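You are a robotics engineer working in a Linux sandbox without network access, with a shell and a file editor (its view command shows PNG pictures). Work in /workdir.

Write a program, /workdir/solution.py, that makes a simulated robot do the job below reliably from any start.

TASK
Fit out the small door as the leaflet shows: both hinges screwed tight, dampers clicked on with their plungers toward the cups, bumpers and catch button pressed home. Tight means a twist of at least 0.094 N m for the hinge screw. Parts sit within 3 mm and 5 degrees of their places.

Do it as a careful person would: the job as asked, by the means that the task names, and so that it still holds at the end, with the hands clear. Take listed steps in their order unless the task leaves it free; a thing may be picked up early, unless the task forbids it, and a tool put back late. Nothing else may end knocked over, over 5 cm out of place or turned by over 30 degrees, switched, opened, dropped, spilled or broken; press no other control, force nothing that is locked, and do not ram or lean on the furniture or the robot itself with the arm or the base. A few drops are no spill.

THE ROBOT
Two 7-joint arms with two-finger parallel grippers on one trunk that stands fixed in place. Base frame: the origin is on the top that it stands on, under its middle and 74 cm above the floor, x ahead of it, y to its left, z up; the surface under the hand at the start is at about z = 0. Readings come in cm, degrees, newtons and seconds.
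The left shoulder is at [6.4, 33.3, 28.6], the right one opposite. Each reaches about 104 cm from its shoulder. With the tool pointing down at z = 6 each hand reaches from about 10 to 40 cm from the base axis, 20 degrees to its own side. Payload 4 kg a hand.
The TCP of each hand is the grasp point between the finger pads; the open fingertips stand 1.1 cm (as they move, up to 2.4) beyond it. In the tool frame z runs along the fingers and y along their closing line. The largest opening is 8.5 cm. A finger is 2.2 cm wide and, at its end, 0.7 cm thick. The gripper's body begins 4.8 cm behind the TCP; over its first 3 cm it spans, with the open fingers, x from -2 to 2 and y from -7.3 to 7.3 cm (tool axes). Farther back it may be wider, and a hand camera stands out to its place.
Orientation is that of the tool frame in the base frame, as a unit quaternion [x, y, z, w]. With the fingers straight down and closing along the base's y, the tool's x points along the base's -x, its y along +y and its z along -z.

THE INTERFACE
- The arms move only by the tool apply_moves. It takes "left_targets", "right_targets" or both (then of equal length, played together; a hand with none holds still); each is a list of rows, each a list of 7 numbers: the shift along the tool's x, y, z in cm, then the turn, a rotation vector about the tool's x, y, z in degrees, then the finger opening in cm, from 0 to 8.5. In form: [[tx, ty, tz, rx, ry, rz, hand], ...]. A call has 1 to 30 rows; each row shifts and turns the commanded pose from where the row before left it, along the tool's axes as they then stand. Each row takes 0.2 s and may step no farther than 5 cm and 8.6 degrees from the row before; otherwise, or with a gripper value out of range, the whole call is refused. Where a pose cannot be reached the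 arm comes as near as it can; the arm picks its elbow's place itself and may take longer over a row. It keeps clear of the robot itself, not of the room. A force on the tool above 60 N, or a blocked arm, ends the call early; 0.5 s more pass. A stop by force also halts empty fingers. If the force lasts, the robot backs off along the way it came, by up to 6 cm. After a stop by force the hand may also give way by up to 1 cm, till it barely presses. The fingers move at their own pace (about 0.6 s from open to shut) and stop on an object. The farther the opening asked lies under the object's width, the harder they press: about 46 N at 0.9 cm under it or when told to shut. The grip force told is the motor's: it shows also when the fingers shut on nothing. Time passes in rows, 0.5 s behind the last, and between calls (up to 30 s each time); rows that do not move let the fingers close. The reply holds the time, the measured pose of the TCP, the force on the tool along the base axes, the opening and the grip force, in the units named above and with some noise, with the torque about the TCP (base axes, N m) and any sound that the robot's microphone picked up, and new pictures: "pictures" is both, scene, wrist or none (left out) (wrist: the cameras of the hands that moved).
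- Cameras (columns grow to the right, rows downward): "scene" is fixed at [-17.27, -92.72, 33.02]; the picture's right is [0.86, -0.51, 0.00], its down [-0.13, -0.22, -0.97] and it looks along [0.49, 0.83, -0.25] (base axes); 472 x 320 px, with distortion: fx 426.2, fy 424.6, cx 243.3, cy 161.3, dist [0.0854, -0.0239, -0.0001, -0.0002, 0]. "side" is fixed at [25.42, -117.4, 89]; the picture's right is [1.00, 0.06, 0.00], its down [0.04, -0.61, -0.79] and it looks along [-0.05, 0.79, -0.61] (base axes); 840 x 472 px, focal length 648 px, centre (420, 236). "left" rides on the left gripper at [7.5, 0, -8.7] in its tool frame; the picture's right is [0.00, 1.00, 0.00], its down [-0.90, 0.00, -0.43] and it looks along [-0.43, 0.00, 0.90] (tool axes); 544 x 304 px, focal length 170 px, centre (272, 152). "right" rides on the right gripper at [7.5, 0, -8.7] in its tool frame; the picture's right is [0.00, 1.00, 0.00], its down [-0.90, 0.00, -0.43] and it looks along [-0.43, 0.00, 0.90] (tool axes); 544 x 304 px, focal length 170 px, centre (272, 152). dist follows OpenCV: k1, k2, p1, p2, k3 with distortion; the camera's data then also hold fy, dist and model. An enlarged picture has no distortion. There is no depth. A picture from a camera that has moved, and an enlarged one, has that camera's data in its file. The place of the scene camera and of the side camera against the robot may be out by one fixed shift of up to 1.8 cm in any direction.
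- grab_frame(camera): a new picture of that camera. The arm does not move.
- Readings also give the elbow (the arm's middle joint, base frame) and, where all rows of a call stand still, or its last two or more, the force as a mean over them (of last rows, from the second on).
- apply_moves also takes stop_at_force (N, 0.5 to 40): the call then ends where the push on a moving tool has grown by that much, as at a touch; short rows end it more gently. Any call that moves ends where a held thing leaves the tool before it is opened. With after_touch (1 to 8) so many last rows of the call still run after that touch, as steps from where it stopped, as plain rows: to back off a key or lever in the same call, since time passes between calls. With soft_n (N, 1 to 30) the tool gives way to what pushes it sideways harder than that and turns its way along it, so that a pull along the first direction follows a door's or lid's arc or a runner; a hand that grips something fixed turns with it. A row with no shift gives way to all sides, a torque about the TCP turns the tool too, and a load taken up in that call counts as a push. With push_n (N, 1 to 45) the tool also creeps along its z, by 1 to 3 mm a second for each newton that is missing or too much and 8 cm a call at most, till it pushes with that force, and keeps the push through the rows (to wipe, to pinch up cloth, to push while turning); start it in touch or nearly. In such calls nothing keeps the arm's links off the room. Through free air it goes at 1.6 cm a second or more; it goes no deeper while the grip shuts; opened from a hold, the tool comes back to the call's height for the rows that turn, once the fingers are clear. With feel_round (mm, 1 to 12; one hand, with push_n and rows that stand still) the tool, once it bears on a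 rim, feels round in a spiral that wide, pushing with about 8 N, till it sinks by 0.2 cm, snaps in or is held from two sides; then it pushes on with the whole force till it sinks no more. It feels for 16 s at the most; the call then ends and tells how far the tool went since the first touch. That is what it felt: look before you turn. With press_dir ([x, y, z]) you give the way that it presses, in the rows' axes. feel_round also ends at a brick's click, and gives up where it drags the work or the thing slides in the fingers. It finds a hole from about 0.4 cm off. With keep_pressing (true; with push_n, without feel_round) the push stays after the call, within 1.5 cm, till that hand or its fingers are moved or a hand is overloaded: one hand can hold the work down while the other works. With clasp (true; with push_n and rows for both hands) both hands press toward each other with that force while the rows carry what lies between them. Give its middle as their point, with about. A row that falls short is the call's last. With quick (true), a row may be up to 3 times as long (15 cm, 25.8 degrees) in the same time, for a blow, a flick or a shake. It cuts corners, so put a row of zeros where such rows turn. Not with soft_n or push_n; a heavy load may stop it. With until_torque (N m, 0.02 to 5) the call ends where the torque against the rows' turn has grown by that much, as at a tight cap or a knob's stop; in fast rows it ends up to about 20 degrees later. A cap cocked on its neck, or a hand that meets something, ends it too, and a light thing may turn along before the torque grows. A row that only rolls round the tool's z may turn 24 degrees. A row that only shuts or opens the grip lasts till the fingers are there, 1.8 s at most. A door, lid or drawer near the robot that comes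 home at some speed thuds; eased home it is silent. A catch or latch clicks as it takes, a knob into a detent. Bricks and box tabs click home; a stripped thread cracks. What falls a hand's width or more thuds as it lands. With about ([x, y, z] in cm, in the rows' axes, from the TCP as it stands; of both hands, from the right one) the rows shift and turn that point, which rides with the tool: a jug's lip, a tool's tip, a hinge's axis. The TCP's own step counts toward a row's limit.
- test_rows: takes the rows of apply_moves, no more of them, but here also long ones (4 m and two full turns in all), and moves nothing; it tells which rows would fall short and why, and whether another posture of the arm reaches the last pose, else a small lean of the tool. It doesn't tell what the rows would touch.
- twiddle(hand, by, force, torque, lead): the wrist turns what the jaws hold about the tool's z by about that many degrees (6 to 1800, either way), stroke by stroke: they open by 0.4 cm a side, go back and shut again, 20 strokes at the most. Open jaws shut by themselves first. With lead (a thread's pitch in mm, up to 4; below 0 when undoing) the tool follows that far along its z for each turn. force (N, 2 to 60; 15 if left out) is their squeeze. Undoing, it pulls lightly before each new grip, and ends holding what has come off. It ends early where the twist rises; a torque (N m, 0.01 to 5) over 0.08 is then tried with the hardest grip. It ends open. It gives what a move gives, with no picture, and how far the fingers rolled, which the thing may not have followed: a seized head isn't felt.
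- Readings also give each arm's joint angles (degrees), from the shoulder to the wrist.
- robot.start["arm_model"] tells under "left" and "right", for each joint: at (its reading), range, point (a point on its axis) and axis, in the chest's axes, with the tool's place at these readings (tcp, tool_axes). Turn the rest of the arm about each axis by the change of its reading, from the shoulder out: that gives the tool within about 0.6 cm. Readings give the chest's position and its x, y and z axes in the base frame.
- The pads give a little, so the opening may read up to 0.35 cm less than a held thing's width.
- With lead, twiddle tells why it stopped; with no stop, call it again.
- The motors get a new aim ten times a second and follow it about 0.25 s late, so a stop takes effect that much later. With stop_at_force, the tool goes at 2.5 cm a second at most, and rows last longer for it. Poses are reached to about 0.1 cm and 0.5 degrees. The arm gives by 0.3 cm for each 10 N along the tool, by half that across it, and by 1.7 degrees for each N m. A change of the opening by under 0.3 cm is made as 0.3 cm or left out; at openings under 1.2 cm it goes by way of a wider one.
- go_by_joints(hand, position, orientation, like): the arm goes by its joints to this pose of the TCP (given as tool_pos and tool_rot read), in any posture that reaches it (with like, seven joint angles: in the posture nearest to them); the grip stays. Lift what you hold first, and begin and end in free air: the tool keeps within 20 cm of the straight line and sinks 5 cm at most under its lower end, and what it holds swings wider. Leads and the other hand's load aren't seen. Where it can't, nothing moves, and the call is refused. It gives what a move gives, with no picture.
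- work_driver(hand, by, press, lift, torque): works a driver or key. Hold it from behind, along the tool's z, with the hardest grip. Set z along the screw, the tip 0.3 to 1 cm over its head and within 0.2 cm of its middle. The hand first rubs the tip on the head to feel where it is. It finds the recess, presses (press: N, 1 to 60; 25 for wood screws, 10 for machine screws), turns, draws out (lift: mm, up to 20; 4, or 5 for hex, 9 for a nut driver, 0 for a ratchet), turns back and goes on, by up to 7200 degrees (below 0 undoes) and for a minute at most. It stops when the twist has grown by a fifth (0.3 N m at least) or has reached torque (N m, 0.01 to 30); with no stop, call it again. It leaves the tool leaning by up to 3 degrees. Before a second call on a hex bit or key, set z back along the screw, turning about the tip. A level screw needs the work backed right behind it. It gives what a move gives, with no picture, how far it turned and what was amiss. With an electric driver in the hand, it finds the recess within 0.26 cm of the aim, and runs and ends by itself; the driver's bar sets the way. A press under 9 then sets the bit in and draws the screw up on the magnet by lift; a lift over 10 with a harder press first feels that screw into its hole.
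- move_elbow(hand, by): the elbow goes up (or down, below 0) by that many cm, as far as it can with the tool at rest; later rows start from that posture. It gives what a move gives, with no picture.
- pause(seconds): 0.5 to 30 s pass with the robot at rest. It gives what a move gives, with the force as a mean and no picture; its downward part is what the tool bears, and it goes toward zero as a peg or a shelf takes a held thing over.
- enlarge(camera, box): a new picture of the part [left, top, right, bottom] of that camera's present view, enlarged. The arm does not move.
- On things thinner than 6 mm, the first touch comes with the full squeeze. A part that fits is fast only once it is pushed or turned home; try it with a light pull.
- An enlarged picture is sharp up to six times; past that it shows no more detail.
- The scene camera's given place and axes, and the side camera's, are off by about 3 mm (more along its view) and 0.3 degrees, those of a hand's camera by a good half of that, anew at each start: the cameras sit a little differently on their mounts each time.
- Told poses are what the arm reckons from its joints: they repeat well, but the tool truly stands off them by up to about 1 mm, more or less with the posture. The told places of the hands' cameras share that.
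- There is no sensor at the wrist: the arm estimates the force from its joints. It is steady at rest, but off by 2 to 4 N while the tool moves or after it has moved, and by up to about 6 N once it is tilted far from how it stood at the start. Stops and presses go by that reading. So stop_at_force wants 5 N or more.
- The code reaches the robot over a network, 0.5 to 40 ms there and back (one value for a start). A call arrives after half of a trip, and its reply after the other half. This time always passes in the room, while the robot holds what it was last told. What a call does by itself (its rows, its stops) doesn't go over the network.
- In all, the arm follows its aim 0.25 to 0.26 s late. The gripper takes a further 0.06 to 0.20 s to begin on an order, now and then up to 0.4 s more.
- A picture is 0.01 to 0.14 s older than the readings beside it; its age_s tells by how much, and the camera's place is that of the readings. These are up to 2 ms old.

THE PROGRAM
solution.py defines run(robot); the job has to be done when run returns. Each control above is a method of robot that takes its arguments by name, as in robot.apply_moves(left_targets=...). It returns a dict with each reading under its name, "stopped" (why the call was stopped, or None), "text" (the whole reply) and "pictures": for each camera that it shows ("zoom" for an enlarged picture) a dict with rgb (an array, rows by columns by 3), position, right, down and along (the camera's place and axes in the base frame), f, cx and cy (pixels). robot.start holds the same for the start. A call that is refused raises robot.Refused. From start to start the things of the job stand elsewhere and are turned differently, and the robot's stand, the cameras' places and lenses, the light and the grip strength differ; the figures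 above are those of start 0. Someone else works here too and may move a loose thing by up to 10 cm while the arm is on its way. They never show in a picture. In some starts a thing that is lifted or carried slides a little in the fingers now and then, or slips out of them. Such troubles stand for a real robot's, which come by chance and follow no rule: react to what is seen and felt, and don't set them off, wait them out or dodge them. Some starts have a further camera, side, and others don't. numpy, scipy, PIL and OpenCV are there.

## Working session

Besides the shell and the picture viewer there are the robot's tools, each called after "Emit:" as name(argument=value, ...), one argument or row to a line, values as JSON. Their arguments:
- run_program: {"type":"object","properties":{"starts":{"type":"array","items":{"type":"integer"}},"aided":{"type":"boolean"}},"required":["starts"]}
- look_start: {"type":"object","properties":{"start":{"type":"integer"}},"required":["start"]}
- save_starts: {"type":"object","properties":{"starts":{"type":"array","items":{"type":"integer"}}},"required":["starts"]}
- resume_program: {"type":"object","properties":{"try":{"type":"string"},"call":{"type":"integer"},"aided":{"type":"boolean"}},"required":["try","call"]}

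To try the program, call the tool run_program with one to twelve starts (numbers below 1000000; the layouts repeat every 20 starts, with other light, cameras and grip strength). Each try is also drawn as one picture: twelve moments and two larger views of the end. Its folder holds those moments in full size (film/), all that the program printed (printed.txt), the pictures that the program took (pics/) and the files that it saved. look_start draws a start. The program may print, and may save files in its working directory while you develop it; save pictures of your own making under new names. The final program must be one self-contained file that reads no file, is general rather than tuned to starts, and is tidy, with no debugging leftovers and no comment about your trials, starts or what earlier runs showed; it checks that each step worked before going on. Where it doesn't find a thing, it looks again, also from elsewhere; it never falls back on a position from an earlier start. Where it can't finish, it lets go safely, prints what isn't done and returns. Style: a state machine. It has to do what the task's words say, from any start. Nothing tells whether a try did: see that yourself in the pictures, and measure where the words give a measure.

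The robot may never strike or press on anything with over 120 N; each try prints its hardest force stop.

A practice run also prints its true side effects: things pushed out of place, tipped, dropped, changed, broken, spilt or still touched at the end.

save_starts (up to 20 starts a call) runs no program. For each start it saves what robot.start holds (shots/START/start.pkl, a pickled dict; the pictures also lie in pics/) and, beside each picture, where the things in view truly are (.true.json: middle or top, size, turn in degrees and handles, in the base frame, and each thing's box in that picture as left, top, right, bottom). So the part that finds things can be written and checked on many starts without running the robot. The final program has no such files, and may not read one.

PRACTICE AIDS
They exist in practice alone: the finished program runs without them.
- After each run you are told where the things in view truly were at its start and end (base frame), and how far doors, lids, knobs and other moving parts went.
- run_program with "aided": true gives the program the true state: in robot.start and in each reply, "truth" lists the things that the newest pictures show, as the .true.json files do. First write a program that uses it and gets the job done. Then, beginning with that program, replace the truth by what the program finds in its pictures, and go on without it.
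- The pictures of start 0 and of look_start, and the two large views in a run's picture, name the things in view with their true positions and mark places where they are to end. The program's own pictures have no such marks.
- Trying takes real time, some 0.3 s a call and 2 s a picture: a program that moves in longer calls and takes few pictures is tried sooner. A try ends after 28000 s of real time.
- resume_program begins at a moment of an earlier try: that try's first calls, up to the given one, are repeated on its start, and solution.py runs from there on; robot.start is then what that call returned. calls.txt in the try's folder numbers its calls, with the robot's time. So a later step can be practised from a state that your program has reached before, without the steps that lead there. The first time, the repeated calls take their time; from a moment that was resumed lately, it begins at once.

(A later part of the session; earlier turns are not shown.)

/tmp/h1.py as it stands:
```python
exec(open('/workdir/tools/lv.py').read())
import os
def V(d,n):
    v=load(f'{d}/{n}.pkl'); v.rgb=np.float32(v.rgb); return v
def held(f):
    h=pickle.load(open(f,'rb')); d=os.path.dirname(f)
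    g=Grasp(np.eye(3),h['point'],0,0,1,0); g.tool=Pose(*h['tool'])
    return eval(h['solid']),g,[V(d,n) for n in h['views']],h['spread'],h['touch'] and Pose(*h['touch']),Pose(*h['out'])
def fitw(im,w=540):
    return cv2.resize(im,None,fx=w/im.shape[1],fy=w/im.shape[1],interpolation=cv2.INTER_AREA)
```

```bash
cd /workdir; cat src/c_shapes.py src/f_fit.py; cat tools/dbg.py tools/e18.py tools/mk tools/lg
```

```text
# ----------------------------------------------------------------------------- shapes

def corners(xs, ys, zs):
    return np.array([[x, y, z] for x in xs for y in ys for z in zs], float)


def ring(x, y, z, radius, count):
    """Points round a level circle, and its directions there."""
    angles = np.arange(count) * 2.0 * np.pi / count
    cos, sin, zero = np.cos(angles), np.sin(angles), np.zeros(count)
    return np.column_stack([x + radius * cos, y + radius * sin, z + zero]), np.column_stack([-sin, cos, zero])


def stretch(a, b, step):
    """Points along a straight edge, and its direction there."""
    count = max(1, round(np.linalg.norm(b - a) / step))
    return a + np.outer((np.arange(count) + 0.5) / count, b - a), np.tile(unit(b - a), (count, 1))


class Solid:
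    """A shape made of boxes (xs, ys, zs) and round pieces (x, y, z, radius, higher z, radius),
    with circles (x, y, z, radius) marked on it. Its edges are sampled a step apart; those within
    the box called seams do not show."""

    def __init__(self, boxes=(), rounds=(), circles=(), step=0.15, seams=((0.0, 0.0),) * 3):
        self.rounds, self.step = rounds, step
        self.blocks = [corners(*box) for box in boxes]
        edges = [stretch(block[i], block[i | bit], step)
                 for block in self.blocks for i in range(8) for bit in (1, 2, 4) if not i & bit]
        circles = set(circles)
        for x, y, z0, r0, z1, r1 in rounds:
            self.blocks.append(np.vstack([ring(x, y, z0, r0, 16)[0], ring(x, y, z1, r1, 16)[0]]))
            circles |= {(x, y, z0, r0), (x, y, z1, r1)}
        edges += [ring(*circle, max(10, int(6.3 * circle[3] / step))) for circle in sorted(circles)]
        points, tangents = (np.vstack(column) for column in zip(*edges))
        shown = np.any(np.abs(points - np.mean(seams, axis=1)) >= np.ptp(seams, axis=1) / 2, axis=1)
        self.points, self.tangents = points[shown], tangents[shown]
        faces = [np.unique(ConvexHull(block).equations.round(6), axis=0) for block in self.blocks]
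        self.first_faces = np.cumsum([0] + [len(f) for f in faces[:-1]])
        self.normals, self.offsets = np.vstack(faces)[:, :3], -np.vstack(faces)[:, 3] - 0.005
        self.corners = np.vstack(self.blocks)
        self.middles = np.array([(block.max(0) + block.min(0)) / 2 for block in self.blocks])
        self.halves = np.array([np.ptp(block, axis=0) / 2 for block in self.blocks])

    def entry(self, eye, points):
        """The share of the way from an eye to each point at which the shape is met; inf if never."""
        toward = (points - eye) @ self.normals.T + 1e-12
        share = (self.offsets - self.normals @ eye) / toward
        enter = np.maximum.reduceat(np.where(toward < 0, share, -np.inf), self.first_faces, axis=1)
        leave = np.minimum.reduceat(np.where(toward > 0, share, np.inf), self.first_faces, axis=1)
        return np.where((enter < leave) & (leave > 0), enter, np.inf).min(1)

    def edges(self, eye):
        """The edge points that an eye sees, their directions, the direction across each
        edge, and whether that leads out of the outline (1), into it (-1) or neither (0)."""
        edges = [(self.points, self.tangents)]
        for x, y, z0, r0, z1, r1 in self.rounds:
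            away, slope = eye[:2] - (x, y), (r1 - r0) / (z1 - z0)
            cosine = (r0 + slope * (eye[2] - z0)) / max(np.linalg.norm(away), 1e-6)
            for sign in (-1.0, 1.0) if abs(cosine) < 1.0 else ():
                out = level(heading(away) + sign * np.degrees(np.arccos(cosine)))
                edges.append(stretch(r0 * out + (x, y, z0), r1 * out + (x, y, z1), 0.7 * self.step))
        points, tangents = (np.vstack(column) for column in zip(*edges))
        across = np.cross(tangents, unit(points - eye))
        seen = (self.entry(eye, points) > 1.0 - 0.04 / np.linalg.norm(eye)) & (np.linalg.norm(across, axis=1) > 0.3)
        points, tangents, across = points[seen], tangents[seen], unit(across[seen])
        inner, outer = (np.isfinite(self.entry(eye, points + s * 0.4 * self.step * across)) for s in (-1, 1))
        return points, tangents, across, inner.astype(float) - outer


class Body:
    """A shape at a pose."""

    def __init__(self, solid, pose):
        self.solid, self.pose = solid, pose

    @property
    def blocks(self):
        return [self.pose.at(block) for block in self.solid.blocks]

    def hides(self, eye, points):
        return self.solid.entry(self.pose.local(eye), self.pose.local(points)) < 1.0


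def span(half):
    return -half, half


def fingertip(gap):
    """How far the fingertips stand beyond the TCP at an opening."""
    return 2.4 - 5.715 + np.sqrt(5.715 ** 2 - (gap / 2.0 - 0.55) ** 2)


PAD = 1.1                 # half the width of a finger's pad
PAD_THICKNESS = 0.75


@lru_cache(maxsize=None)
def fingers(gap):
    """The pads, the links behind them and the palm, in the tool frame."""
    tip, half = fingertip(gap), gap / 2.0
    boxes = []
    for x, inner, outer, low, high in ((PAD, 0.0, PAD_THICKNESS, 0.0, 3.8), (0.8, 0.7, 1.5, 0.55, 4.0),
                                       (2.0, 0.0, 3.2, 3.7, 5.4), (2.0, 0.0, 4.7 - 0.4 * half, 5.4, tip + 7.0)):
        boxes += [(span(x), (s * (half + inner), s * (half + outer)), (tip - high, tip - low)) for s in (-1, 1)]
    return Solid(boxes + [(span(2.0), span(max(6.4, half + 3.0)), (-8.5, -5.8))], step=5.0)


# The door: the origin is the middle of its top face, the cups lie toward -y.
DOOR_TOP = 1.9
HINGE_SEATS = np.array([[-8.5, -8.1, 0.0], [8.5, -8.1, 0.0]])       # between each hinge's screw holes
CUPS = np.array([[-8.5, -9.05, 0.0], [8.5, -9.05, 0.0]])
SCREW_HOLES = np.array([[-10.9, -8.1, 0.0], [-6.1, -8.1, 0.0], [6.1, -8.1, 0.0], [10.9, -8.1, 0.0]])
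BUMPER_HOLES = np.array([[-12.5, 9.3, 0.0], [12.5, 9.3, 0.0]])
BUTTON_HOLE = np.array([0.0, 9.3, 0.0])
DOOR_HOLES = np.vstack([SCREW_HOLES, BUMPER_HOLES, BUTTON_HOLE])
HOLE_RADIUS = 0.24
DOOR = Solid([(span(15.0), span(11.3), (-DOOR_TOP, 0.0))], step=0.8)

# The boards that the parts come on, and the block with the screwdrivers: the origin is on top.
BOARD_TOP, RAIL_TOP = 2.2, 3.4
SCREW_BOARD = Solid([(span(5.5), span(8.5), (-BOARD_TOP, 0.0))], step=0.5)
HINGE_BOARD = Solid([(span(11.0), span(8.5), (-BOARD_TOP, 0.0))], step=0.5)
BLOCK_TOP = 7.0
BLOCK = Solid([(span(3.5), span(9.5), (-BLOCK_TOP, 0.0))], step=0.5)

# The leaflet: the origin is the middle of its foot; it leans back toward x.
LEAFLET = Solid([((0.0, 0.3), span(21.0), (0.0, 32.5))], step=1.0)
LEAFLET_LEAN = 35.5
LEAFLET_ZONE = Solid([((-0.5, 8.0), span(26.0), (-2.0, 33.0))], step=100.0)

# The screwdrivers: the origin is on top of the handle; the electric one's bar lies along x.
DRIVER_TOP, DRIVER_LENGTH = 22.6, 22.0
DRIVER = Solid([(span(2.0), span(2.0), (-11.5, -0.3))], step=0.4)
HAND_DRIVER_TOP = 19.6
HAND_DRIVER = Solid(rounds=[(0.0, 0.0, -10.0, 1.2, 0.0, 1.5)], step=0.4)

# A hinge: the origin is on top of its flange, between the screw holes; x runs along its arm.
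FLANGE = 0.25
FLANGE_HOLES = np.array([[0.0, -2.4, 0.0], [0.0, 2.4, 0.0]])
CUP = np.array([0.95, 0.0, 0.0])
ARM_TOP = 1.53
HINGE = Solid([((1.45, 7.9), span(0.75), (0.2, ARM_TOP)),
               ((0.63, 1.5), (0.43, 0.58), (-0.1, 0.6)), ((0.63, 1.5), (-0.58, -0.43), (-0.1, 0.6)),
               (span(0.91), (1.55, 3.11), (-FLANGE, 0.0)), (span(0.91), (-3.11, -1.55), (-FLANGE, 0.0))],
              [(0.95, 0.0, -FLANGE, 1.85, 0.0, 1.85), (0.95, 0.0, -1.38, 1.72, -FLANGE, 1.72)],
              [(0.95, 0.0, 0.0, 1.55), (0.0, -2.4, 0.0, 0.3), (0.0, 2.4, 0.0, 0.3)], step=0.25)

# A damper: the origin is on top of its body; x runs toward the plunger.
DAMPER = Solid([(span(1.56), span(1.06), (-1.15, -0.03)), ((1.56, 2.74), span(0.66), (-0.97, -0.23)),
                (span(1.38), (0.86, 1.06), (-1.98, -1.15)), (span(1.38), (-1.06, -0.86), (-1.98, -1.15))],
               step=0.2, seams=(span(1.4), span(1.1), (-1.2, -1.1)))


STEM = 0.5                # how thick the stem of a screw, bumper or button is
CHAMFER = 0.075           # at its tip


class Peg:
    """A screw, bumper or button. Its origin is the middle of its head, and its stem runs along -z.
    It lies at one of some tilts (rests), or stands in its board with the origin so high above it."""

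    def __init__(self, name, radius, head, crown, stem, rests, stands, recesses=()):
        self.name, self.radius, self.head, self.rests, self.stands = name, radius, head, rests, stands
        self.top, self.tip = head / 2 + crown[0], head / 2 + stem
        self.length = self.top + self.tip
        rounds = [(0.0, 0.0, -head / 2, radius, head / 2, radius), (0.0, 0.0, head / 2, radius, self.top, crown[1])]
        circles = [(0.0, 0.0, self.top, recess) for recess in recesses]
        shaft, collar = ((0.0, 0.0, -low, STEM / 2, -head / 2, STEM / 2) for low in (self.tip - CHAMFER, stands))
        point = (0.0, 0.0, -self.tip, STEM / 2 - CHAMFER, CHAMFER - self.tip, STEM / 2)
        self.solid, self.cap = Solid((), [shaft, *rounds, point], circles, 0.1), Solid((), [collar, *rounds], circles, 0.1)

    def lying(self, place, tilt, yaw):
        """Its pose on a surface: tilted from upright, with the stem toward yaw."""
        rot = rot_z(yaw) @ rot_y(-tilt)
        return Pose(place - UP * (self.solid.corners @ rot[2]).min(), rot)


SCREW = Peg("screw", 0.45, 0.3, (0.12, 0.37), 1.3, (80.0, 180.0), 0.67, [0.28])
BUMPER = Peg("bumper", 0.6, 0.56, (0.14, 0.48), 0.9, (90.0, 67.0, 180.0), 0.48)
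BUTTON = Peg("catch button", 0.9, 0.5, (0.1, 0.8), 0.9, (52.0, 90.0, 180.0), 0.45)
PEGS = (SCREW, BUMPER, BUTTON)


# ----------------------------------------------------------------------------- fitting shapes to pictures

def ramp(values, low, high):
    """-1 at low and beyond, 1 at high and beyond."""
    return np.clip((2.0 * values - low - high) / (high - low), -1.0, 1.0).astype(np.float32)


def blur(image, sigma):
    return cv2.GaussianBlur(image, (0, 0), max(sigma, 0.3))


def match(plan, evidence, solid, poses, band=0.0):
    """Slides a shape's outline over a plan of evidence (1: thing, -1: no thing, 0: unknown), for
    each of some poses. Gives (evidence inside less that in a band round it, in cm2, pose), best first."""
    found = []
    for pose in poses:
        inside = np.float32(plan.cover(Body(solid, pose).blocks))
        pattern = 2.0 * inside - cv2.dilate(inside, disc(band / plan.step)) if band else inside
        left, top, width, tall = cv2.boundingRect(np.uint8(pattern != 0))
        if width:
            scores = cv2.filter2D(evidence, -1, pattern[top:top + tall, left:left + width],
                                  borderType=cv2.BORDER_CONSTANT)
            _, score, _, (column, row) = cv2.minMaxLoc(scores)
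            shift = plan.step * np.array([column - width // 2 - left, row - tall // 2 - top, 0.0])
            found.append((score * plan.step ** 2, pose.shifted(shift)))
    return sorted(found, key=lambda entry: -entry[0])


HIDDEN = 0.25             # what a hidden edge counts in a fit


class Sight:
    """A view for a fit: what is evidence of the thing in it, and which bodies may hide the thing."""

    def __init__(self, view, evidence=None, hiders=(), edge_weight=1.0):
        self.view, self.hiders, self.edge_weight = view, [*view.hand, *hiders], edge_weight
        self.faint = 0.04 if evidence is None else 0.1      # the contrast at which an edge counts half
        self.layers = np.dstack([view.tones[..., :2], view.tones[..., 0] * 0.0 if evidence is None else evidence])

    def probe(self, solid, pose, reach, pitch):
        """The shape's edge points, the directions across them, and how much the
        picture looks like an edge when each is shifted across, by pitch after pitch up to reach."""
        view, eye = self.view, self.view.camera.pos
        points, tangents, across, side = solid.edges(pose.local(eye))
        world, outward = pose.at(points), across @ pose.rot.T
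        pixels = view.pixels(world)
        seen = np.all((pixels > 2) & (pixels < np.array(view.rgb.shape[1::-1]) - 3), axis=1)
        for body in self.hiders:
            for offset in (-0.05, 0.05):
                seen &= ~body.hides(eye, world + offset * outward)
        shifts = pitch * np.arange(-int(reach / pitch) - 1, int(reach / pitch) + 2)
        table = np.full((len(points), len(shifts)), HIDDEN, np.float32)
        if not seen.any():
            return points, outward, table
        world, pixels = world[seen], pixels[seen]
        normal = (view.pixels(world + 0.01 * outward[seen]) - pixels) / 0.01
        along = (view.pixels(world + 0.01 * tangents[seen] @ pose.rot.T) - pixels) / 0.01
        lines = pixels[:, None] + normal[:, None] * shifts[:, None]
        profiles = sum(cv2.remap(self.layers, np.float32(lines + s * solid.step * along[:, None]), None,
                                 cv2.INTER_LINEAR, borderMode=cv2.BORDER_REPLICATE) for s in (-0.4, -0.13, 0.13, 0.4)) / 4
        sigma = max(0.9 / view.scale(world[0]), 0.018) / pitch
        slopes = 2.5 * sigma * ndimage.gaussian_filter1d(profiles[..., :2], sigma, axis=1, order=1)
        strength = slopes[..., 0] ** 2 + slopes[..., 1] ** 2
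        peak = ndimage.maximum_filter1d(strength, 2 * int(2.5 * sigma) + 1, axis=1)
        edge = (strength / (peak + 1e-9)) ** 2 * strength / (strength + self.faint ** 2)
        wide = max(sigma, 0.05 / pitch, 0.2 * reach / pitch)
        step = -1.25 * wide * ndimage.gaussian_filter1d(profiles[..., 2], wide, axis=1, order=1)
        table[seen] = self.edge_weight * edge + side[seen, None] * step
        return points, outward, table

    def share(self, solid, pose):
        """How much of a shape's edges is not hidden."""
        return np.mean(np.ptp(self.probe(solid, pose, 0.1, 0.02)[2], axis=1) > 0)


def fit(solid, place, spread, sights, pull=0.0):
    """The pose place(x) at which a shape's edges lie best on those in the pictures, and how well they do.
    Each x is sought within its spread round 0, to which it is drawn by pull."""
    spread, chance = np.array(spread, float), np.random.default_rng(0)
    x, score = np.zeros(len(spread)), 0.0
    for share in (1.0, 0.4, 0.2, 0.08):
        pose = place(x)
        moved = [place(x + 0.01 * share * spread * one) for one in np.eye(len(x))]
        sweep = np.sqrt(sum(np.max(np.sum((m.at(solid.corners) - pose.at(solid.corners)) ** 2, 1)) for m in moved)) / 0.01
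        pitch = max(0.7 / max(sight.view.scale(pose.pos) for sight in sights), 0.012, sweep / 70)
        reach = sweep + 8 * pitch
        points, outward, table = (np.vstack(column) for column in
                                  zip(*(sight.probe(solid, pose, reach, pitch) for sight in sights)))
        if np.count_nonzero(np.ptp(table, axis=1)) < 8:
            return pose, 0.0
        gains = np.array([np.sum((m.at(points) - pose.at(points)) * outward, 1) for m in moved]) / (0.01 * pitch)
        middle, rows = table.shape[1] // 2, table.shape[1] * np.arange(len(points))
        best, width = np.zeros(len(x)), np.full(len(x), 0.55)
        for count in (150 * len(x), 200, 150, 100):
            smooth = ndimage.gaussian_filter1d(table, max(0.5, 0.12 * np.median(np.abs(gains.T) @ width)), axis=1).ravel()
            trials = np.clip(best + width * chance.standard_normal((count, len(x))), -1.0, 1.0)
            trials[0] = best
            where = np.clip(trials @ gains + middle, 0, 2 * middle - 1.001)
            index, part = where.astype(int) + rows, where % 1.0
            scores = np.mean(smooth[index] * (1 - part) + smooth[index + 1] * part, axis=1)
            order = np.argsort(pull * np.sum((x / spread + share * trials) ** 2, 1) - scores)
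            best, width, score = trials[order[:3]].mean(0), 0.3 * width + 0.5 * trials[order[:12]].std(0), scores[order[0]]
        x = x + share * spread * best
    return place(x), float(score)


CLEAR, FAINT = 0.26, 0.09      # the clarity from which on a large and a small shape are taken to be there


def clarity(solid, pose, sights):
    """How much more the pictures look like edges at a shape's visible edges than beside them."""
    table = np.vstack([sight.probe(solid, pose, 0.35, 0.015)[2] for sight in sights])
    table = ndimage.maximum_filter1d(table[np.ptp(table, axis=1) > 0], 5, axis=1)
    return float(table[:, table.shape[1] // 2].mean() - table.mean()) if len(table) > 15 else 0.0


def slide(pose):
    """Poses shifted by x[0], x[1] and turned by x[2] on the level."""
    return lambda x: pose.nudged((x[0], x[1], 0.0), (0.0, 0.0, x[2]))


def standing_out(view, body):
    """Evidence of a thing that is seen against a plain background."""
    scale = view.scale(body.pose.pos)
    around = view.cover(body.blocks, 0.6 * scale) & ~view.cover(body.blocks, 0.3 * scale) & view.unhidden
    tones = blur(view.tones[..., :2], 0.012 * scale)
    unlike = np.linalg.norm(tones - np.median(tones[around] if around.any() else tones[0], axis=0), axis=2)
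    return ramp(cv2.morphologyEx(unlike, cv2.MORPH_CLOSE, disc(0.03 * scale)), 0.04, 0.14)


def fit_held(solid, grasp, views, spread, touch=None):
    """The tool's pose in the frame of a thing that it holds, and how well that fits the views. The thing
    may have shifted and turned between the pads. A small part is seen against a plain background,
    and at the tool pose touch its tip lay on the door."""
    hold = grasp.tool.inverse()
    pivot = hold.at(grasp.point)

    def place(x):
        rot = from_vector(x[3:])
        pose = Pose(pivot + x[:3] + rot @ (hold.pos - pivot), rot @ hold.rot)
        if touch:
            pose = pose.shifted((DOOR_TOP - (touch @ pose).at(solid.corners)[:, 2].min()) * UP @ touch.rot)
        return pose

    views = [view.of_load() for view in views]
    sights = [Sight(view, touch and standing_out(view, Body(solid, hold))) for view in views]
    pitches = (0.0, -9.0, 9.0, -22.0, 22.0) if touch else (0.0,)
    fits = [fit(solid, lambda x, by=pitch: place(x + (0, 0, 0, 0, by, 0)), spread, sights, 0.01) for pitch in pitches]
    pose, _ = max(fits, key=lambda entry: entry[1])
    return pose.inverse(), clarity(solid, pose, sights)


import pickle, time, io, os, traceback
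np.set_printoptions(precision=2, suppress=True, linewidth=170)
_log = open('log.txt','w')
def log(*a):
    print(f'[{CLOCK[0]} {CLOCK[1]:.0f}s]', *a, file=_log, flush=True)
CLOCK = [0, 0.0]; TRUTH = []; LAST = [None]
class Counted:
    def __init__(s, robot): s._r, s.start, s.Refused = robot, robot.start, robot.Refused; LAST[0] = robot.start
    def __getattr__(s, name):
        def call(**k):
            try: r = getattr(s._r, name)(**k)
            except s._r.Refused as e:
                log('  REFUSED', name, str(e)[:160]); raise
            CLOCK[0] += 1; CLOCK[1] = r.get('t', CLOCK[1]) or CLOCK[1]
            if 'left_tool_pos' in r: LAST[0] = r
            if r.get('truth'): TRUTH[:] = r['truth']
            if r.get('stopped'): log('   stopped', name, r['stopped'])
            for l in r['text'].split('\n'):
                if l.startswith('heard'): log('  ', l)
            return r
        return call
def save(name, pic):
    cv2.imwrite(name+'.png', pic['rgb'][..., ::-1])
def fixed_zoom(robot, cam, P, k, name):
    pic = robot.start['pictures'].get(cam) or robot.grab_frame(camera=cam)['pictures'][cam]
    H, W = pic['rgb'].shape[:2]
    d = np.asarray(P, float) - pic['position']; z = d @ pic['along']
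    u, v = pic['cx'] + pic['f']*(d @ pic['right'])/z, pic['cy'] + pic['f']*(d @ pic['down'])/z
    w, h = W/k, H/k
    l = float(np.clip(u-w/2, 0, W-w)); t = float(np.clip(v-h/2, 0, H-h))
    save(name, robot.enlarge(camera=cam, box=[l, t, l+w, t+h])['pictures']['zoom'])
def keep(name, view):
    cv2.imwrite(name+'.png', np.clip(view.rgb[..., ::-1]+0.5,0,255).astype(np.uint8)); pickle.dump({k: v for k, v in view.__dict__.items() if k in ('f','centre','gap','white')} | dict(told=(view.told.pos, view.told.rot), camera=(view.camera.pos, view.camera.rot), tool=(view.tool.pos, view.tool.rot), load=view.load and (_names()[id(view.load.solid)], view.load.pose.pos, view.load.pose.rot)), open(name+'.pkl', 'wb'))
def say(A, tag):
    r = A.reply; extra = [l for l in r['text'].split('\n') if not any(l.startswith(k) for k in ('t:', 'chest', 'left_', 'right_', 'left joints', 'right joints', 'truth'))]
    log(tag, A.pose.pos, 'F', A.force, 'gap', A.gap, [e[:110] for e in extra] or '')

# checkpoints: constants and classes are stored by name
_G = globals()
def _names():
    return {id(v): k for k, v in _G.items() if isinstance(v, (Solid, Peg, type)) and getattr(v, '__module__', '') == _G['__name__']} | {id(getattr(p, a)): f'{n}.{a}' for n, p in (('SCREW', SCREW), ('BUMPER', BUMPER), ('BUTTON', BUTTON)) for a in ('solid', 'cap')}
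def checkpoint(B, name):
    names = _names()
    class P(pickle.Pickler):
        def persistent_id(s, o): return 'robot' if isinstance(o, Counted) else names.get(id(o))
        def reducer_override(s, o):
            if isinstance(o, State): return (getattr, (State, o.name))
            if type(o).__module__ == _G['__name__'] and not isinstance(o, type): return (object.__new__, (type(o),), o.__dict__)
            return NotImplemented
    for h in B.hands: h.reply = {k: v for k, v in h.reply.items() if k != 'pictures'}
    with open(f'ck_{name}.pkl', 'wb') as f: P(f).dump((B, list(CLOCK)))
    with open('ck.txt', 'a') as f: print(name, CLOCK[1], *LAST[0]['left_tool_pos'], *LAST[0]['right_tool_pos'], file=f)
def restore(robot, path):
    class U(pickle.Unpickler):
        def persistent_load(s, k): return robot if k == 'robot' else eval(k, _G)
    B, CLOCK[:] = U(open(path, 'rb')).load()
    return B

_wr = Arm.would_reach
def _would(self, poses):
    some = [poses[round(k)] for k in np.linspace(0, len(poses) - 1, min(len(poses), 30))]
    t = self.robot.test_rows(**{f"{self.name}_targets": self.rows(some)})["text"]
    if 'short' in t: log('  SHORT', self.goal.pos, '->', poses[-1].pos, *lean_and_yaw(poses[-1].rot), self.joints, len(poses), t[:200])
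    return 'short' not in t
Arm.would_reach = _would
_wt = Hand.way_to
def _way(self, goal, loose=False):
    t=time.process_time(); p=_wt(self, goal, loose); t=time.process_time()-t
    if p is None or t>1.5: log('  way', self.name, self.goal.pos, '->', goal.pos, lean_and_yaw(goal.rot)[0], round(lean_and_yaw(goal.rot)[1]), p and len(p), f'{t:.1f}s')
    return p
Hand.way_to = _way
_pl = Arm.play
def _play(self, poses, **o):
    g0 = self.goal
    ok = _pl(self, poses, **o)
    if not ok and not o: log('  HELD', self.name, g0.pos, '->', poses[-1].pos, 'at', self.pose.pos, np.array(self.off(poses[-1])), self.reply['stopped'], self.joints, self.force)
    return ok
Arm.play = _play
_lk = Eye.look
def _look(self, *a, **k):
    v = _lk(self, *a, **k); v.name = f'v{CLOCK[0]:04d}'; keep(v.name, v); return v
Eye.look = _look

def _short(x):
    if isinstance(x, Pose): return f'{x.pos}y{x.yaw:.1f}t{np.linalg.norm(swing(UP, x.rot[:,2])):.1f}'
    if isinstance(x, (float, np.floating)): return f'{x:.2f}'
    if isinstance(x, (tuple, list)): return "" if len(x) > 4 and isinstance(x[0], Body) else "(" + " ".join(_short(y) for y in x) + ")"
    if isinstance(x, Part): return f'{x.name}{x.tilt:.0f}@{_short(x.pose)}'
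    if isinstance(x, Loose): return f'{x.name}@{_short(x.pose)}'
    if isinstance(x, Hand): return x.name
    if isinstance(x, Place): return x.label
    if isinstance(x, View): return getattr(x, 'name', 'view')
    if isinstance(x, Grasp): return f"{'FPM'[x.use]}w{x.width:.1f}c{x.cost:.1f}"
    if isinstance(x, (np.ndarray, bool, np.bool_, int, str, type(None))): return str(x)
    return '.'
def trace(owner, name, args=True, pre=False):
    f = owner[name] if isinstance(owner, dict) else getattr(owner, name)
    def g(*a, **k):
        shown = _short(a[0 if isinstance(owner, dict) or owner is Arm or issubclass(owner, Loose) else 1:]) if args else ''
        if pre: log(' >', name, shown)
        r = f(*a, **k)
        if not pre: log(' =', name, shown, '->', _short(r))
        return r
    if isinstance(owner, dict): owner[name] = g
    else: setattr(owner, name, g)
def true_near(p, reach=4.0):
    t = [t for t in TRUTH if 'size' in t and np.linalg.norm(np.array(t['centre']) - p) < reach and 'door' not in t['name']]
    return '; '.join(f"{x['name'][:9]} {x['centre']} {x['yaw']} {x['tilt']}" for x in t)
for _c in (Large, Part, Driver): trace(_c, 'refit')
for _n in ('fit_seated_hinge', 'fit_offered', 'fit_standing', 'fit_door', 'identify_small', 'identify_large'): trace(_G, _n)
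trace(Arm, 'press')
_fh = fit_held
def fit_held(solid, grasp, views, spread, touch=None):
    tool, score = _fh(solid, grasp, views, spread, touch)
    a, b = grasp.tool.inverse(), tool.inverse()
    log(' = held', _short(views), 'shift', b.at(grasp.point) - a.at(grasp.point), 'turn', to_vector(b.rot @ a.rot.T), f'score {score:.2f}')
    pickle.dump(dict(solid=_names()[id(solid)], tool=(grasp.tool.pos, grasp.tool.rot), point=grasp.point, views=[v.name for v in views], spread=spread, touch=touch and (touch.pos, touch.rot), out=(tool.pos, tool.rot)), open(f'held{CLOCK[0]:04d}.pkl', 'wb'))
    return tool, score
_pk = Handler.pick
def _pick(self, hand, thing, grasp):
    p = thing.pose @ grasp.tool
    log(' > pick', _short((hand, thing, grasp)), 'lean', lean_and_yaw(p.rot)[0].round(), 'yaw', round(lean_and_yaw(p.rot)[1]), 'spare', hand.access([p], grasp.opening, thing.ground, [thing]))
    _pk(self, hand, thing, grasp); log('   lifted gap', hand.gap)
Handler.pick = _pick
_fl = Arm.feel; STEPS = []
def _feel(self, pose, beyond, *a, **k):
    STEPS.clear(); r = _fl(self, pose, beyond, *a, **k)
    log('   feel', self.name, pose.pos, '->', _short(r), '| ' + ' '.join(STEPS[-5:]))
    return r
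Arm.feel = _feel
_pl2 = Arm.play
def _play2(self, poses, **o):
    ok = _pl2(self, poses, **o); e = (self.pose.pos - poses[-1].pos) * 100
    STEPS.append(f'({e[0]:.0f},{e[1]:.0f},{e[2]:.0f};{self.force[2]:.0f})')
    if o.get('push_n'): log('   push', o['push_n'], self.pose.pos, self.force)
    return ok
Arm.play = _play2
_gr = Arm.grip
def _grip(self, opening):
    g = _gr(self, opening)
    if opening == 0: log('   grip', self.name, g, self.force)
    return g
Arm.grip = _grip
_st = Job.step
STOP = [lambda job, state: False]
def _step(self, state):
    if state is State.CHOOSE: checkpoint(self, f'{CLOCK[0]:04d}')
    else: log('STATE', state.name, self.place and self.place.label, f'cpu {time.process_time():.0f}')
    if STOP[0](self, state): return State.END
    return _st(self, state)
Job.step = _step
_rc = Job.recover
def _recover(self, state, trouble):
    log('TROUBLE', trouble); return _rc(self, state, trouble)
Job.recover = _recover
def resumed(robot, path):
    robot = Counted(robot); now = robot.start; job = restore(robot, path)
    for h in job.hands: h.reply = now if f'{h.name}_tool_pos' in now else h.reply
    return job
trace(_G, 'find_bit')
_tk = Arm.take
def _take(self, reply):
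    r = _tk(self, reply)
    if 'turned' in reply['text'] or 'twist' in reply['text'] or 'recess' in reply['text']: say(self, '   driver')
    return r
Arm.take = _take
LAB = []
TROUBLES = [0]
_rc2 = Job.recover
def _recover2(self, state, trouble):
    TROUBLES[0] += 1; return _rc2(self, state, trouble)
Job.recover = _recover2
trace(Arm, 'tug')
def run(robot):
    STOP[0] = lambda job, state: TROUBLES[0] >= 12
    Job(Counted(robot)).run()
#!/bin/sh
cd /workdir; cat src/[a-z]_*.py tools/dbg.py "$@" > solution.py; python3 -m pyflakes solution.py 2>/dev/null | grep -v "imported but\|redefinition" | head; python3 -c "import ast;ast.parse(open('/workdir/solution.py').read())"
#!/bin/sh
# lg RUN FROM TO : log lines between two call numbers
awk -v a=${2:-0} -v b=${3:-99999} '{n=substr($1,2)+0; if (n>=a && n<=b) print}' /workdir/runs/$1/log.txt | grep -v " way \|REFUSED\|find_hinges\|find_dampers" | sed 's/ (\. \. [^()]*)//; s/  */ /g; s/ cpu [0-9]*//' | cut -c1-${W:-170}
```

```bash
cd /workdir; cat tools/off.py; sed -n 75,137p src/g_find.py
```

```text
# offline: all sources + checkpoints + saved views
import glob, os, sys
os.makedirs('/tmp/offwork',exist_ok=True); os.chdir('/tmp/offwork')
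exec(open('/tmp/h1.py').read().replace("exec(open('/workdir/tools/lv.py').read())", open('/workdir/tools/lv.py').read().replace('[a-h]_*.py','[a-z]_*.py')))
exec(open('/workdir/tools/dbg.py').read())
def log(*a):
    if VERBOSE[0]: print(*a)
VERBOSE=[False]
def R(run): return run if run.startswith('/') else glob.glob('/workdir/runs/'+run)[0]
def ck(run, call):
    fs=sorted(glob.glob(R(run)+'/ck_*.pkl')); f=[f for f in fs if int(f[-8:-4])<=call][-1]
    return restore(None, f)
def W(run, n):
    v=V(R(run), f'v{n:04d}'); v.name=f'v{n:04d}'; return v
fit_held=_fh

def fit_driver(view, guess):
    """The electric screwdriver's pose from the white cross on its top, and how well its handle fits there."""
    scale = view.scale(guess.pos)
    evidence = green(view, scale)
    _, labels, stats, centres = cv2.connectedComponentsWithStats(np.uint8(evidence < 0.0))
    crosses = [view.on_plane(centre, DRIVER_TOP) for (*_, width, tall, area), centre in zip(stats, centres)
               if 0.25 < area / scale ** 2 < 0.8 and 0.6 < width / scale < 1.5 and 0.6 < tall / scale < 1.5]
    fits = [(cross, *fit(DRIVER, slide(Pose(cross, guess.rot)), (0.15, 0.15, 10.0), [Sight(view, evidence)])) for cross in crosses]
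    return max([(guess, 0.0)] + [(Pose(cross, pose.rot), score) for cross, pose, score in fits], key=lambda entry: entry[1])


def find_bit(view, guess):
    """The tip of the screwdriver in the hand, in the tool frame, or None. The bit shows beyond the green handle's end."""
    view = view.of_load()
    plan = Plan(view, guess[2], guess - (1.0, 0.0, 0.0), (3.5, 4.5), 0.02)
    rows, columns = np.nonzero(blur(plan.lay(green(view, view.scale(guess))), 2.0) > 0.3)
    if len(rows) < 500:
        return None
    end = columns.max()
    middle = np.mean(np.percentile(rows[columns > end - 15], (1, 99)))
    light = blur(plan.lay(view.tones[..., 0]), 1.2)
    sides, front = np.zeros((2, 61, 121), np.float32)
    sides[[13, 47], 4:42], sides[[16, 44], 48:60], front[22:39, [44, 65]] = 1.0, 1.0, 1.0
    fits = sum(cv2.filter2D(np.tanh(np.abs(np.gradient(light, axis=axis)) / 0.015), -1, pattern / pattern.sum())
               for axis, pattern in enumerate((sides, front)))
    row, column = np.indices(fits.shape)
    fits -= ((row - middle) / 25.0) ** 2 + ((column - end - 78.0) / 40.0) ** 2
    _, score, _, best = cv2.minMaxLoc(fits)
    return plan.point(*best) if score > 0.6 else None


def find_block(views, driver, hand_driver):
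    """The block that the two screwdrivers stand in."""
    place = np.r_[(driver.pos + hand_driver.pos)[:2] / 2, BLOCK_TOP]
    guess = Pose(place, rot_z(heading(driver.pos - hand_driver.pos) + 90.0))
    known = [Body(DRIVER, driver), Body(HAND_DRIVER, hand_driver)]
    sights = [Sight(view, beech(view, view.scale(place)), known, 0.5) for view in views]
    return fit(BLOCK, slide(guess), (0.6, 0.8, 7.0), sights)[0]


def fit_seated_hinge(view, seat, known):
    """The seat of a hinge in the door, and how clearly it shows. Until it
    is screwed down, it may turn in its cup and its arm sags a little."""
    def settle(guess, spread):
        def place(x):
            return slide(guess)(x) @ Pose(CUP, rot_y(1.5 + x[3])) @ Pose(-CUP)

        pose, _ = fit(HINGE, place, spread, sights)
        return Pose(np.r_[pose.pos[:2], seat.pos[2]], rot_z(pose.yaw)), clarity(HINGE, pose, sights)

    sights = [Sight(view, None, [*known, Body(DOOR, seat.raised(-FLANGE - 0.03))])]
    found = [settle(seat.nudged(turned=(0.0, 0.0, yaw)), (0.6, 0.6, 3.0, 2.0)) for yaw in range(-6, 7, 3)]
    found += [settle(pose, (0.25, 0.25, 2.0, 2.0)) for pose in [seat] + [pose for pose, _ in found]]
    return max(found, key=lambda entry: entry[1])


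def fit_door(view, guess, known):
    """The door's pose from its outline, or None."""
    evidence = colourless(view, view.scale(guess.pos))
    poses = [guess.nudged(turned=(0.0, 0.0, yaw)) for yaw in range(-40, 41, 2)]
    score, pose = search(view, evidence, DOOR, poses, 32.0, 0.3, 1.5, known)[0]
    return fit(DOOR, slide(pose), (0.5, 0.5, 2.5), [Sight(view, evidence, known, 0.5)])[0] if score > 300.0 else None
```

```bash
cd /workdir; W=200 tools/lg 037_start80 1440 1560 | head -70
```

```text
[1448 1704s] feel left [21.78 4.77 4.97] -> 0.15 | (-4,-4,4;-0) (-3,3,2;-1) (3,3,4;0) (4,2,16;5) (4,3,0;0)
[1449 1706s] push 15.0 [21.85 4.78 5.09] [ 0.4 1.1 13.6]
[1450 1708s] heard: snap
[1450 1708s] push 25.0 [21.84 4.8 4.95] [-1.5 3.7 26.9]
[1451 1710s] push 5.0 [21.85 4.79 4.99] [0.5 0.1 5.5]
[1451 1710s] = press (left (15.00 25.00 35.00 45.00)) -> True
[1452 1712s] STATE PICK catch button 1
[1452 1712s] > pick (right catch button0@[ 28.81 -42.41 2.65]y-0.0t0.0 Fw1.8c0.5) lean [ 0. -0. 0.] yaw 20 spare [2.]
[1460 1727s] = refit (catch button0@[ 28.81 -42.41 2.65]y-0.0t0.0 v1460 .) -> 1.11
[1466 1732s] feel right [ 29.63 -42.16 4.79] -> None | (-8,6,3;-0) (-2,-3,2;-1) (2,-1,-0;-2) (-1,-2,1;-1)
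[1468 1734s] grip right 1.81 [ 0. 0.3 -1.4]
[1469 1736s] lifted gap 1.81
[1469 1736s] STATE FIT catch button 1
[1486 1757s] feel right [24.53 -7.43 5.21] -> 0.00 | (-5,3,-0;-2) (-1,-3,-0;-1) (-0,-5,6;-0) (-0,-5,20;5) (-0,-5,-2;-1)
[1491 1760s] = held (v1491) shift [ 0.05 -0.02 0.03] turn [ 0.59 -23.94 0. ] score 0.65
[1507 1772s] feel right [25.38 -7.29 4.69] -> -0.09 | (-1,-6,3;-2) (1,-3,3;-3) (3,-1,12;-0) (3,0,27;6) (2,-1,-1;0)
[1512 1776s] = held (v1512) shift [ 0.04 -0. -0.07] turn [-0.44 -0.33 0.01] score 0.63
[1522 1784s] feel right [23.49 -7.28 4. ] -> 0.58 | (-1,-1,0;-3) (-0,8,5;-0) (-0,7,17;4) (-0,6,31;7) (-2,6,-1;-2)
[1530 1789s] feel right [23.59 -7.28 4. ] -> 0.58 | (-1,0,-2;-4) (2,4,0;-5) (3,-3,5;-1) (3,-4,18;3) (3,-4,-2;-2)
[1538 1795s] feel right [23.39 -7.28 4. ] -> 0.58 | (1,-7,4;-3) (5,2,4;-2) (5,1,16;0) (5,2,30;7) (3,1,-1;-1)
[1547 1802s] feel right [23.54 -7.19 4. ] -> 0.53 | (-1,1,2;-3) (2,-7,5;-3) (5,-2,14;0) (6,-2,27;6) (6,-2,-1;-2)
[1555 1807s] feel right [23.44 -7.37 4. ] -> 0.60 | (-8,-5,-3;-4) (3,6,3;-2) (7,7,15;0) (8,7,30;5) (4,-5,-3;-2)
```

```bash
cd /workdir; grep -h "TROUBLE\|STATE" runs/037_start80/log.txt | awk '{printf "%s %s %s %s %s | ", $1,$4,$5,$6,$7} END {print ""}' | cut -c1-3500
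```

```text
[0 SURVEY None cpu 1 | [72 FIND hinge 1 cpu | [110 FIND hinge 1 cpu | [182 PICK hinge 1 cpu | [199 FIT hinge 1 cpu | [232 PICK hinge 2 cpu | [247 FIT hinge 2 cpu | [276 PICK screw 1 cpu | [296 FIT screw 1 cpu | [335 PICK screw 2 cpu | [351 SET_DOWN screw 2 cpu | [364 SEEK screw 2 cpu | [374 FIND screw 2 cpu | [374 PICK screw 2 cpu | [395 PASS_OVER screw 2 cpu | [420 FIT screw 2 cpu | [462 PICK screw 3 cpu | [481 SET_DOWN screw 3 cpu | [496 SEEK screw 3 cpu | [506 FIND screw 3 cpu | [506 PICK screw 3 cpu | [526 the screw did not | [526 SEEK screw 3 cpu | [534 FIND screw 3 cpu | [534 PICK screw 3 cpu | [552 PASS_OVER screw 3 cpu | [576 FIT screw 3 cpu | [618 PICK screw 4 cpu | [637 SET_DOWN screw 4 cpu | [649 SEEK screw 4 cpu | [661 FIND screw 4 cpu | [661 PICK screw 4 cpu | [681 PASS_OVER screw 4 cpu | [704 FIT screw 4 cpu | [771 TAKE_DRIVER screw 1 cpu | [789 DRIVE screw 1 cpu | [811 DRIVE screw 2 cpu | [833 DRIVE screw 3 cpu | [855 DRIVE screw 4 cpu | [877 RETURN_DRIVER damper 1 cpu | [900 PICK damper 1 cpu | [915 FIT damper 1 cpu | [942 PICK damper 2 cpu | [961 FIT damper 2 cpu | [989 the damper does not | [989 FIT damper 2 cpu | [1014 the damper does not | [1014 SET_DOWN damper 2 cpu | [1028 SEEK damper 2 cpu | [1039 FIND damper 2 cpu | [1039 PICK damper 2 cpu | [1057 FIT damper 2 cpu | [1081 PICK bumper 1 cpu | [1098 SET_DOWN bumper 1 cpu | [1098 there is no room | [1098 RETREAT bumper 1 cpu | [1100 SET_DOWN bumper 1 cpu | [1113 SEEK bumper 1 cpu | [1124 FIND bumper 1 cpu | [1124 PICK bumper 1 cpu | [1141 PASS_OVER bumper 1 cpu | [1164 FIT bumper 1 cpu | [1273 PRESS bumper 1 cpu | [1289 PICK bumper 2 cpu | [1309 the bumper did not | [1309 SEEK bumper 2 cpu | [1317 FIND bumper 2 cpu | [1339 PICK bumper 2 cpu | [1353 PASS_OVER bumper 2 cpu | [1376 FIT bumper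 2 cpu | [1436 PRESS bumper 2 cpu | [1452 PICK catch button 1 | [1469 FIT catch button 1 | [1670 the catch button does | [1670 FIT catch button 1 | [1847 the catch button does | [1847 SET_DOWN catch button 1 | [1859 SEEK catch button 1 | [1870 FIND catch button 1 | [1870 PICK catch button 1 | [1887 FIT catch button 1 | [1933 PRESS catch button 1 | [1951 FINISH None cpu 122 | 
```

```bash
cd /workdir; W=200 tools/lg 037_start80 1560 1960 | cut -c1-150 | awk '{ if ($3=="feel") {print $1,$5,$6,$7,$8,$9,$10} else print }' | tr '\n' ';' | cut -c1-5000; echo; cat /tmp/b4.py /tmp/hv2.py; ls runs/037_start80 | grep -v "^v\|^ck\|^held"
```

```text
[1563 [23.44 -7.19 4. ] -> 0.58;[1571 [23.54 -7.37 4. ] -> 0.58;[1580 [23.64 -7.2 4. ] -> 0.54;[1588 [23.35 -7.37 4. ] -> 0.58;[1596 [23.49 -7.11 4. ] -> 0.57;[1604 [23.49 -7.45 4. ] -> 0.57;[1612 [23.35 -7.2 4. ] -> 0.58;[1620 [23.64 -7.37 4. ] -> 0.56;[1628 [23.69 -7.28 4. ] -> 0.55;[1637 [23.29 -7.28 4. ] -> 0.57;[1645 [23.59 -7.11 4. ] -> 0.58;[1653 [23.39 -7.45 4. ] -> 0.58;[1661 [23.39 -7.11 4. ] -> 0.57;[1669 [23.59 -7.45 4. ] -> 0.54;[1670 1890s] TROUBLE the catch button does not go in;[1670 1890s] STATE FIT catch button 1;[1687 [25.38 -7.26 4.6 ] -> -0.02;[1692 1904s] = held (v1692) shift [-0. 0. -0.02] turn [ 0.19 -0.2 0. ] score 0.64;[1701 [23.48 -7.27 3.98] -> 0.59 |;[1709 [23.58 -7.27 3.98] -> 0.54 |;[1717 [23.38 -7.27 3.98] -> 0.58 |;[1725 [23.53 -7.19 3.98] -> 0.55 |;[1733 [23.43 -7.36 3.98] -> 0.57 |;[1741 [23.43 -7.19 3.98] -> 0.57 |;[1749 [23.53 -7.36 3.98] -> 0.57 |;[1757 [23.63 -7.19 3.98] -> 0.56 |;[1765 [23.33 -7.36 3.98] -> 0.57 |;[1773 [23.48 -7.1 3.98] -> 0.55 |;[1781 [23.48 -7.44 3.98] -> 0.59 |;[1789 [23.33 -7.19 3.98] -> 0.56 |;[1797 [23.63 -7.36 3.98] -> 0.54 |;[1806 [23.68 -7.27 3.98] -> 0.54 |;[1814 [23.28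 -7.27 3.98] -> 0.57 |;[1822 [23.58 -7.1 3.98] -> 0.55 |;[1830 [23.38 -7.45 3.98] -> 0.56 |;[1838 [23.38 -7.1 3.98] -> 0.57 |;[1846 [23.58 -7.45 3.98] -> 0.56 |;[1847 2017s] TROUBLE the catch button does not go in;[1847 2017s] STATE SET_DOWN catch button 1;[1857 [33.67 0.05 4.58] -> -0.03 |;[1859 2029s] STATE SEEK catch button 1;[1870 2048s] = identify_small ((v1866 v1870) [32.06 -0.55 1.9 ] .) -> catch button52@[32.51 -0.83 2.76]y-174.8t52.0;[1870 2048s] STATE FIND catch button 1;[1870 2048s] STATE PICK catch button 1;[1870 2048s] > pick (right catch button52@[32.51 -0.83 2.76]y-174.8t52.0 Fw1.8c1.0) lean [-1. 10. 0.] yaw -175 spare [2.];[1878 2062s] = refit (catch button52@[32.51 -0.83 2.76]y-174.8t52.0 v1878 .) -> 0.66;[1884 [33.67 -0.58 4.61] -> None |;[1886 2070s] grip right 1.77 [ 0.2 -0.8 -3.2];[1887 2071s] lifted gap 1.77;[1887 2071s] STATE FIT catch button 1;[1914 [24.09 -8.17 5.05] -> 0.00 |;[1919 2114s] = held (v1919) shift [-0.01 0. -0.01] turn [2.55 0.85 0.02] score 0.76;[1929 [22.09 -8.2 4.46] -> None |;[1933 2126s] = fit_standing (. [21.74 -7.63 2.3 ]y90.3t0.0 v1933) -> ([21.78 -7.6 2.3 ]y90.3t0.0 0.39);[1933 2126s] STATE PRESS catch button 1;[1934 2127s] grip right 0.0 [-1.6 -1. -4.6];[1947 [21.74 -7.63 4.87] -> 0.16 |;[1948 2141s] push 15.0 [21.76 -7.57 5.01] [-1.6 -0.2 15.7];[1949 2143s] heard: snap;[1949 2143s] push 25.0 [21.72 -7.6 4.9 ] [-3.6 -4.3 26.8];[1950 2145s] push 5.0 [21.72 -7.59 4.91] [-2.1 -1.6 6.8];[1950 2145s] = press (right (15.00 25.00 35.00 45.00)) -> True;[1951 2147s] STATE FINISH None;

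exec(open('/workdir/tools/off.py').read())
ims=[]
for a in sys.argv[1:]:
    run,ns=a.split(':')
    for n in ns.split(','):
        v=W(run,int(n)); ims.append(cv2.resize(np.clip(v.rgb,0,255).astype(np.uint8),None,fx=380/v.rgb.shape[0],fy=380/v.rgb.shape[0]))
cv2.imwrite('/workdir/view/a.png',np.hstack(ims)[...,::-1])
exec(open('/workdir/tools/off.py').read())
ims=[]
for a in sys.argv[1:]:
    run,n=a.split(':'); solid,g,vs,spread,touch,out=held(f'{R(run)}/held{int(n):04d}.pkl')
    tool,score=fit_held(solid,g,vs,spread,touch); print(a,round(score,2),tool.inverse().pos-g.tool.inverse().pos,to_vector(tool.rot.T@g.tool.rot))
    v=vs[-1].of_load(); c=tool.inverse().at(solid.corners.mean(0)); r=np.ptp(solid.corners,axis=0).max()*0.85
    ims+=[draw(v,[Body(solid,tool.inverse())],c,r,370)]
mont(ims,4)
calls.txt
film
film.png
log.txt
pics
printed.txt
solution.py
```

```bash
cd /workdir; ls runs/037_start80/v1[4-6]*.png | tr '\n' ' '; python3 /tmp/b4.py 037_start80:1460,1491,1512,1692
```

```text
runs/037_start80/v1436.png runs/037_start80/v1460.png runs/037_start80/v1476.png runs/037_start80/v1491.png runs/037_start80/v1495.png runs/037_start80/v1512.png runs/037_start80/v1676.png runs/037_start80/v1692.png 
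```

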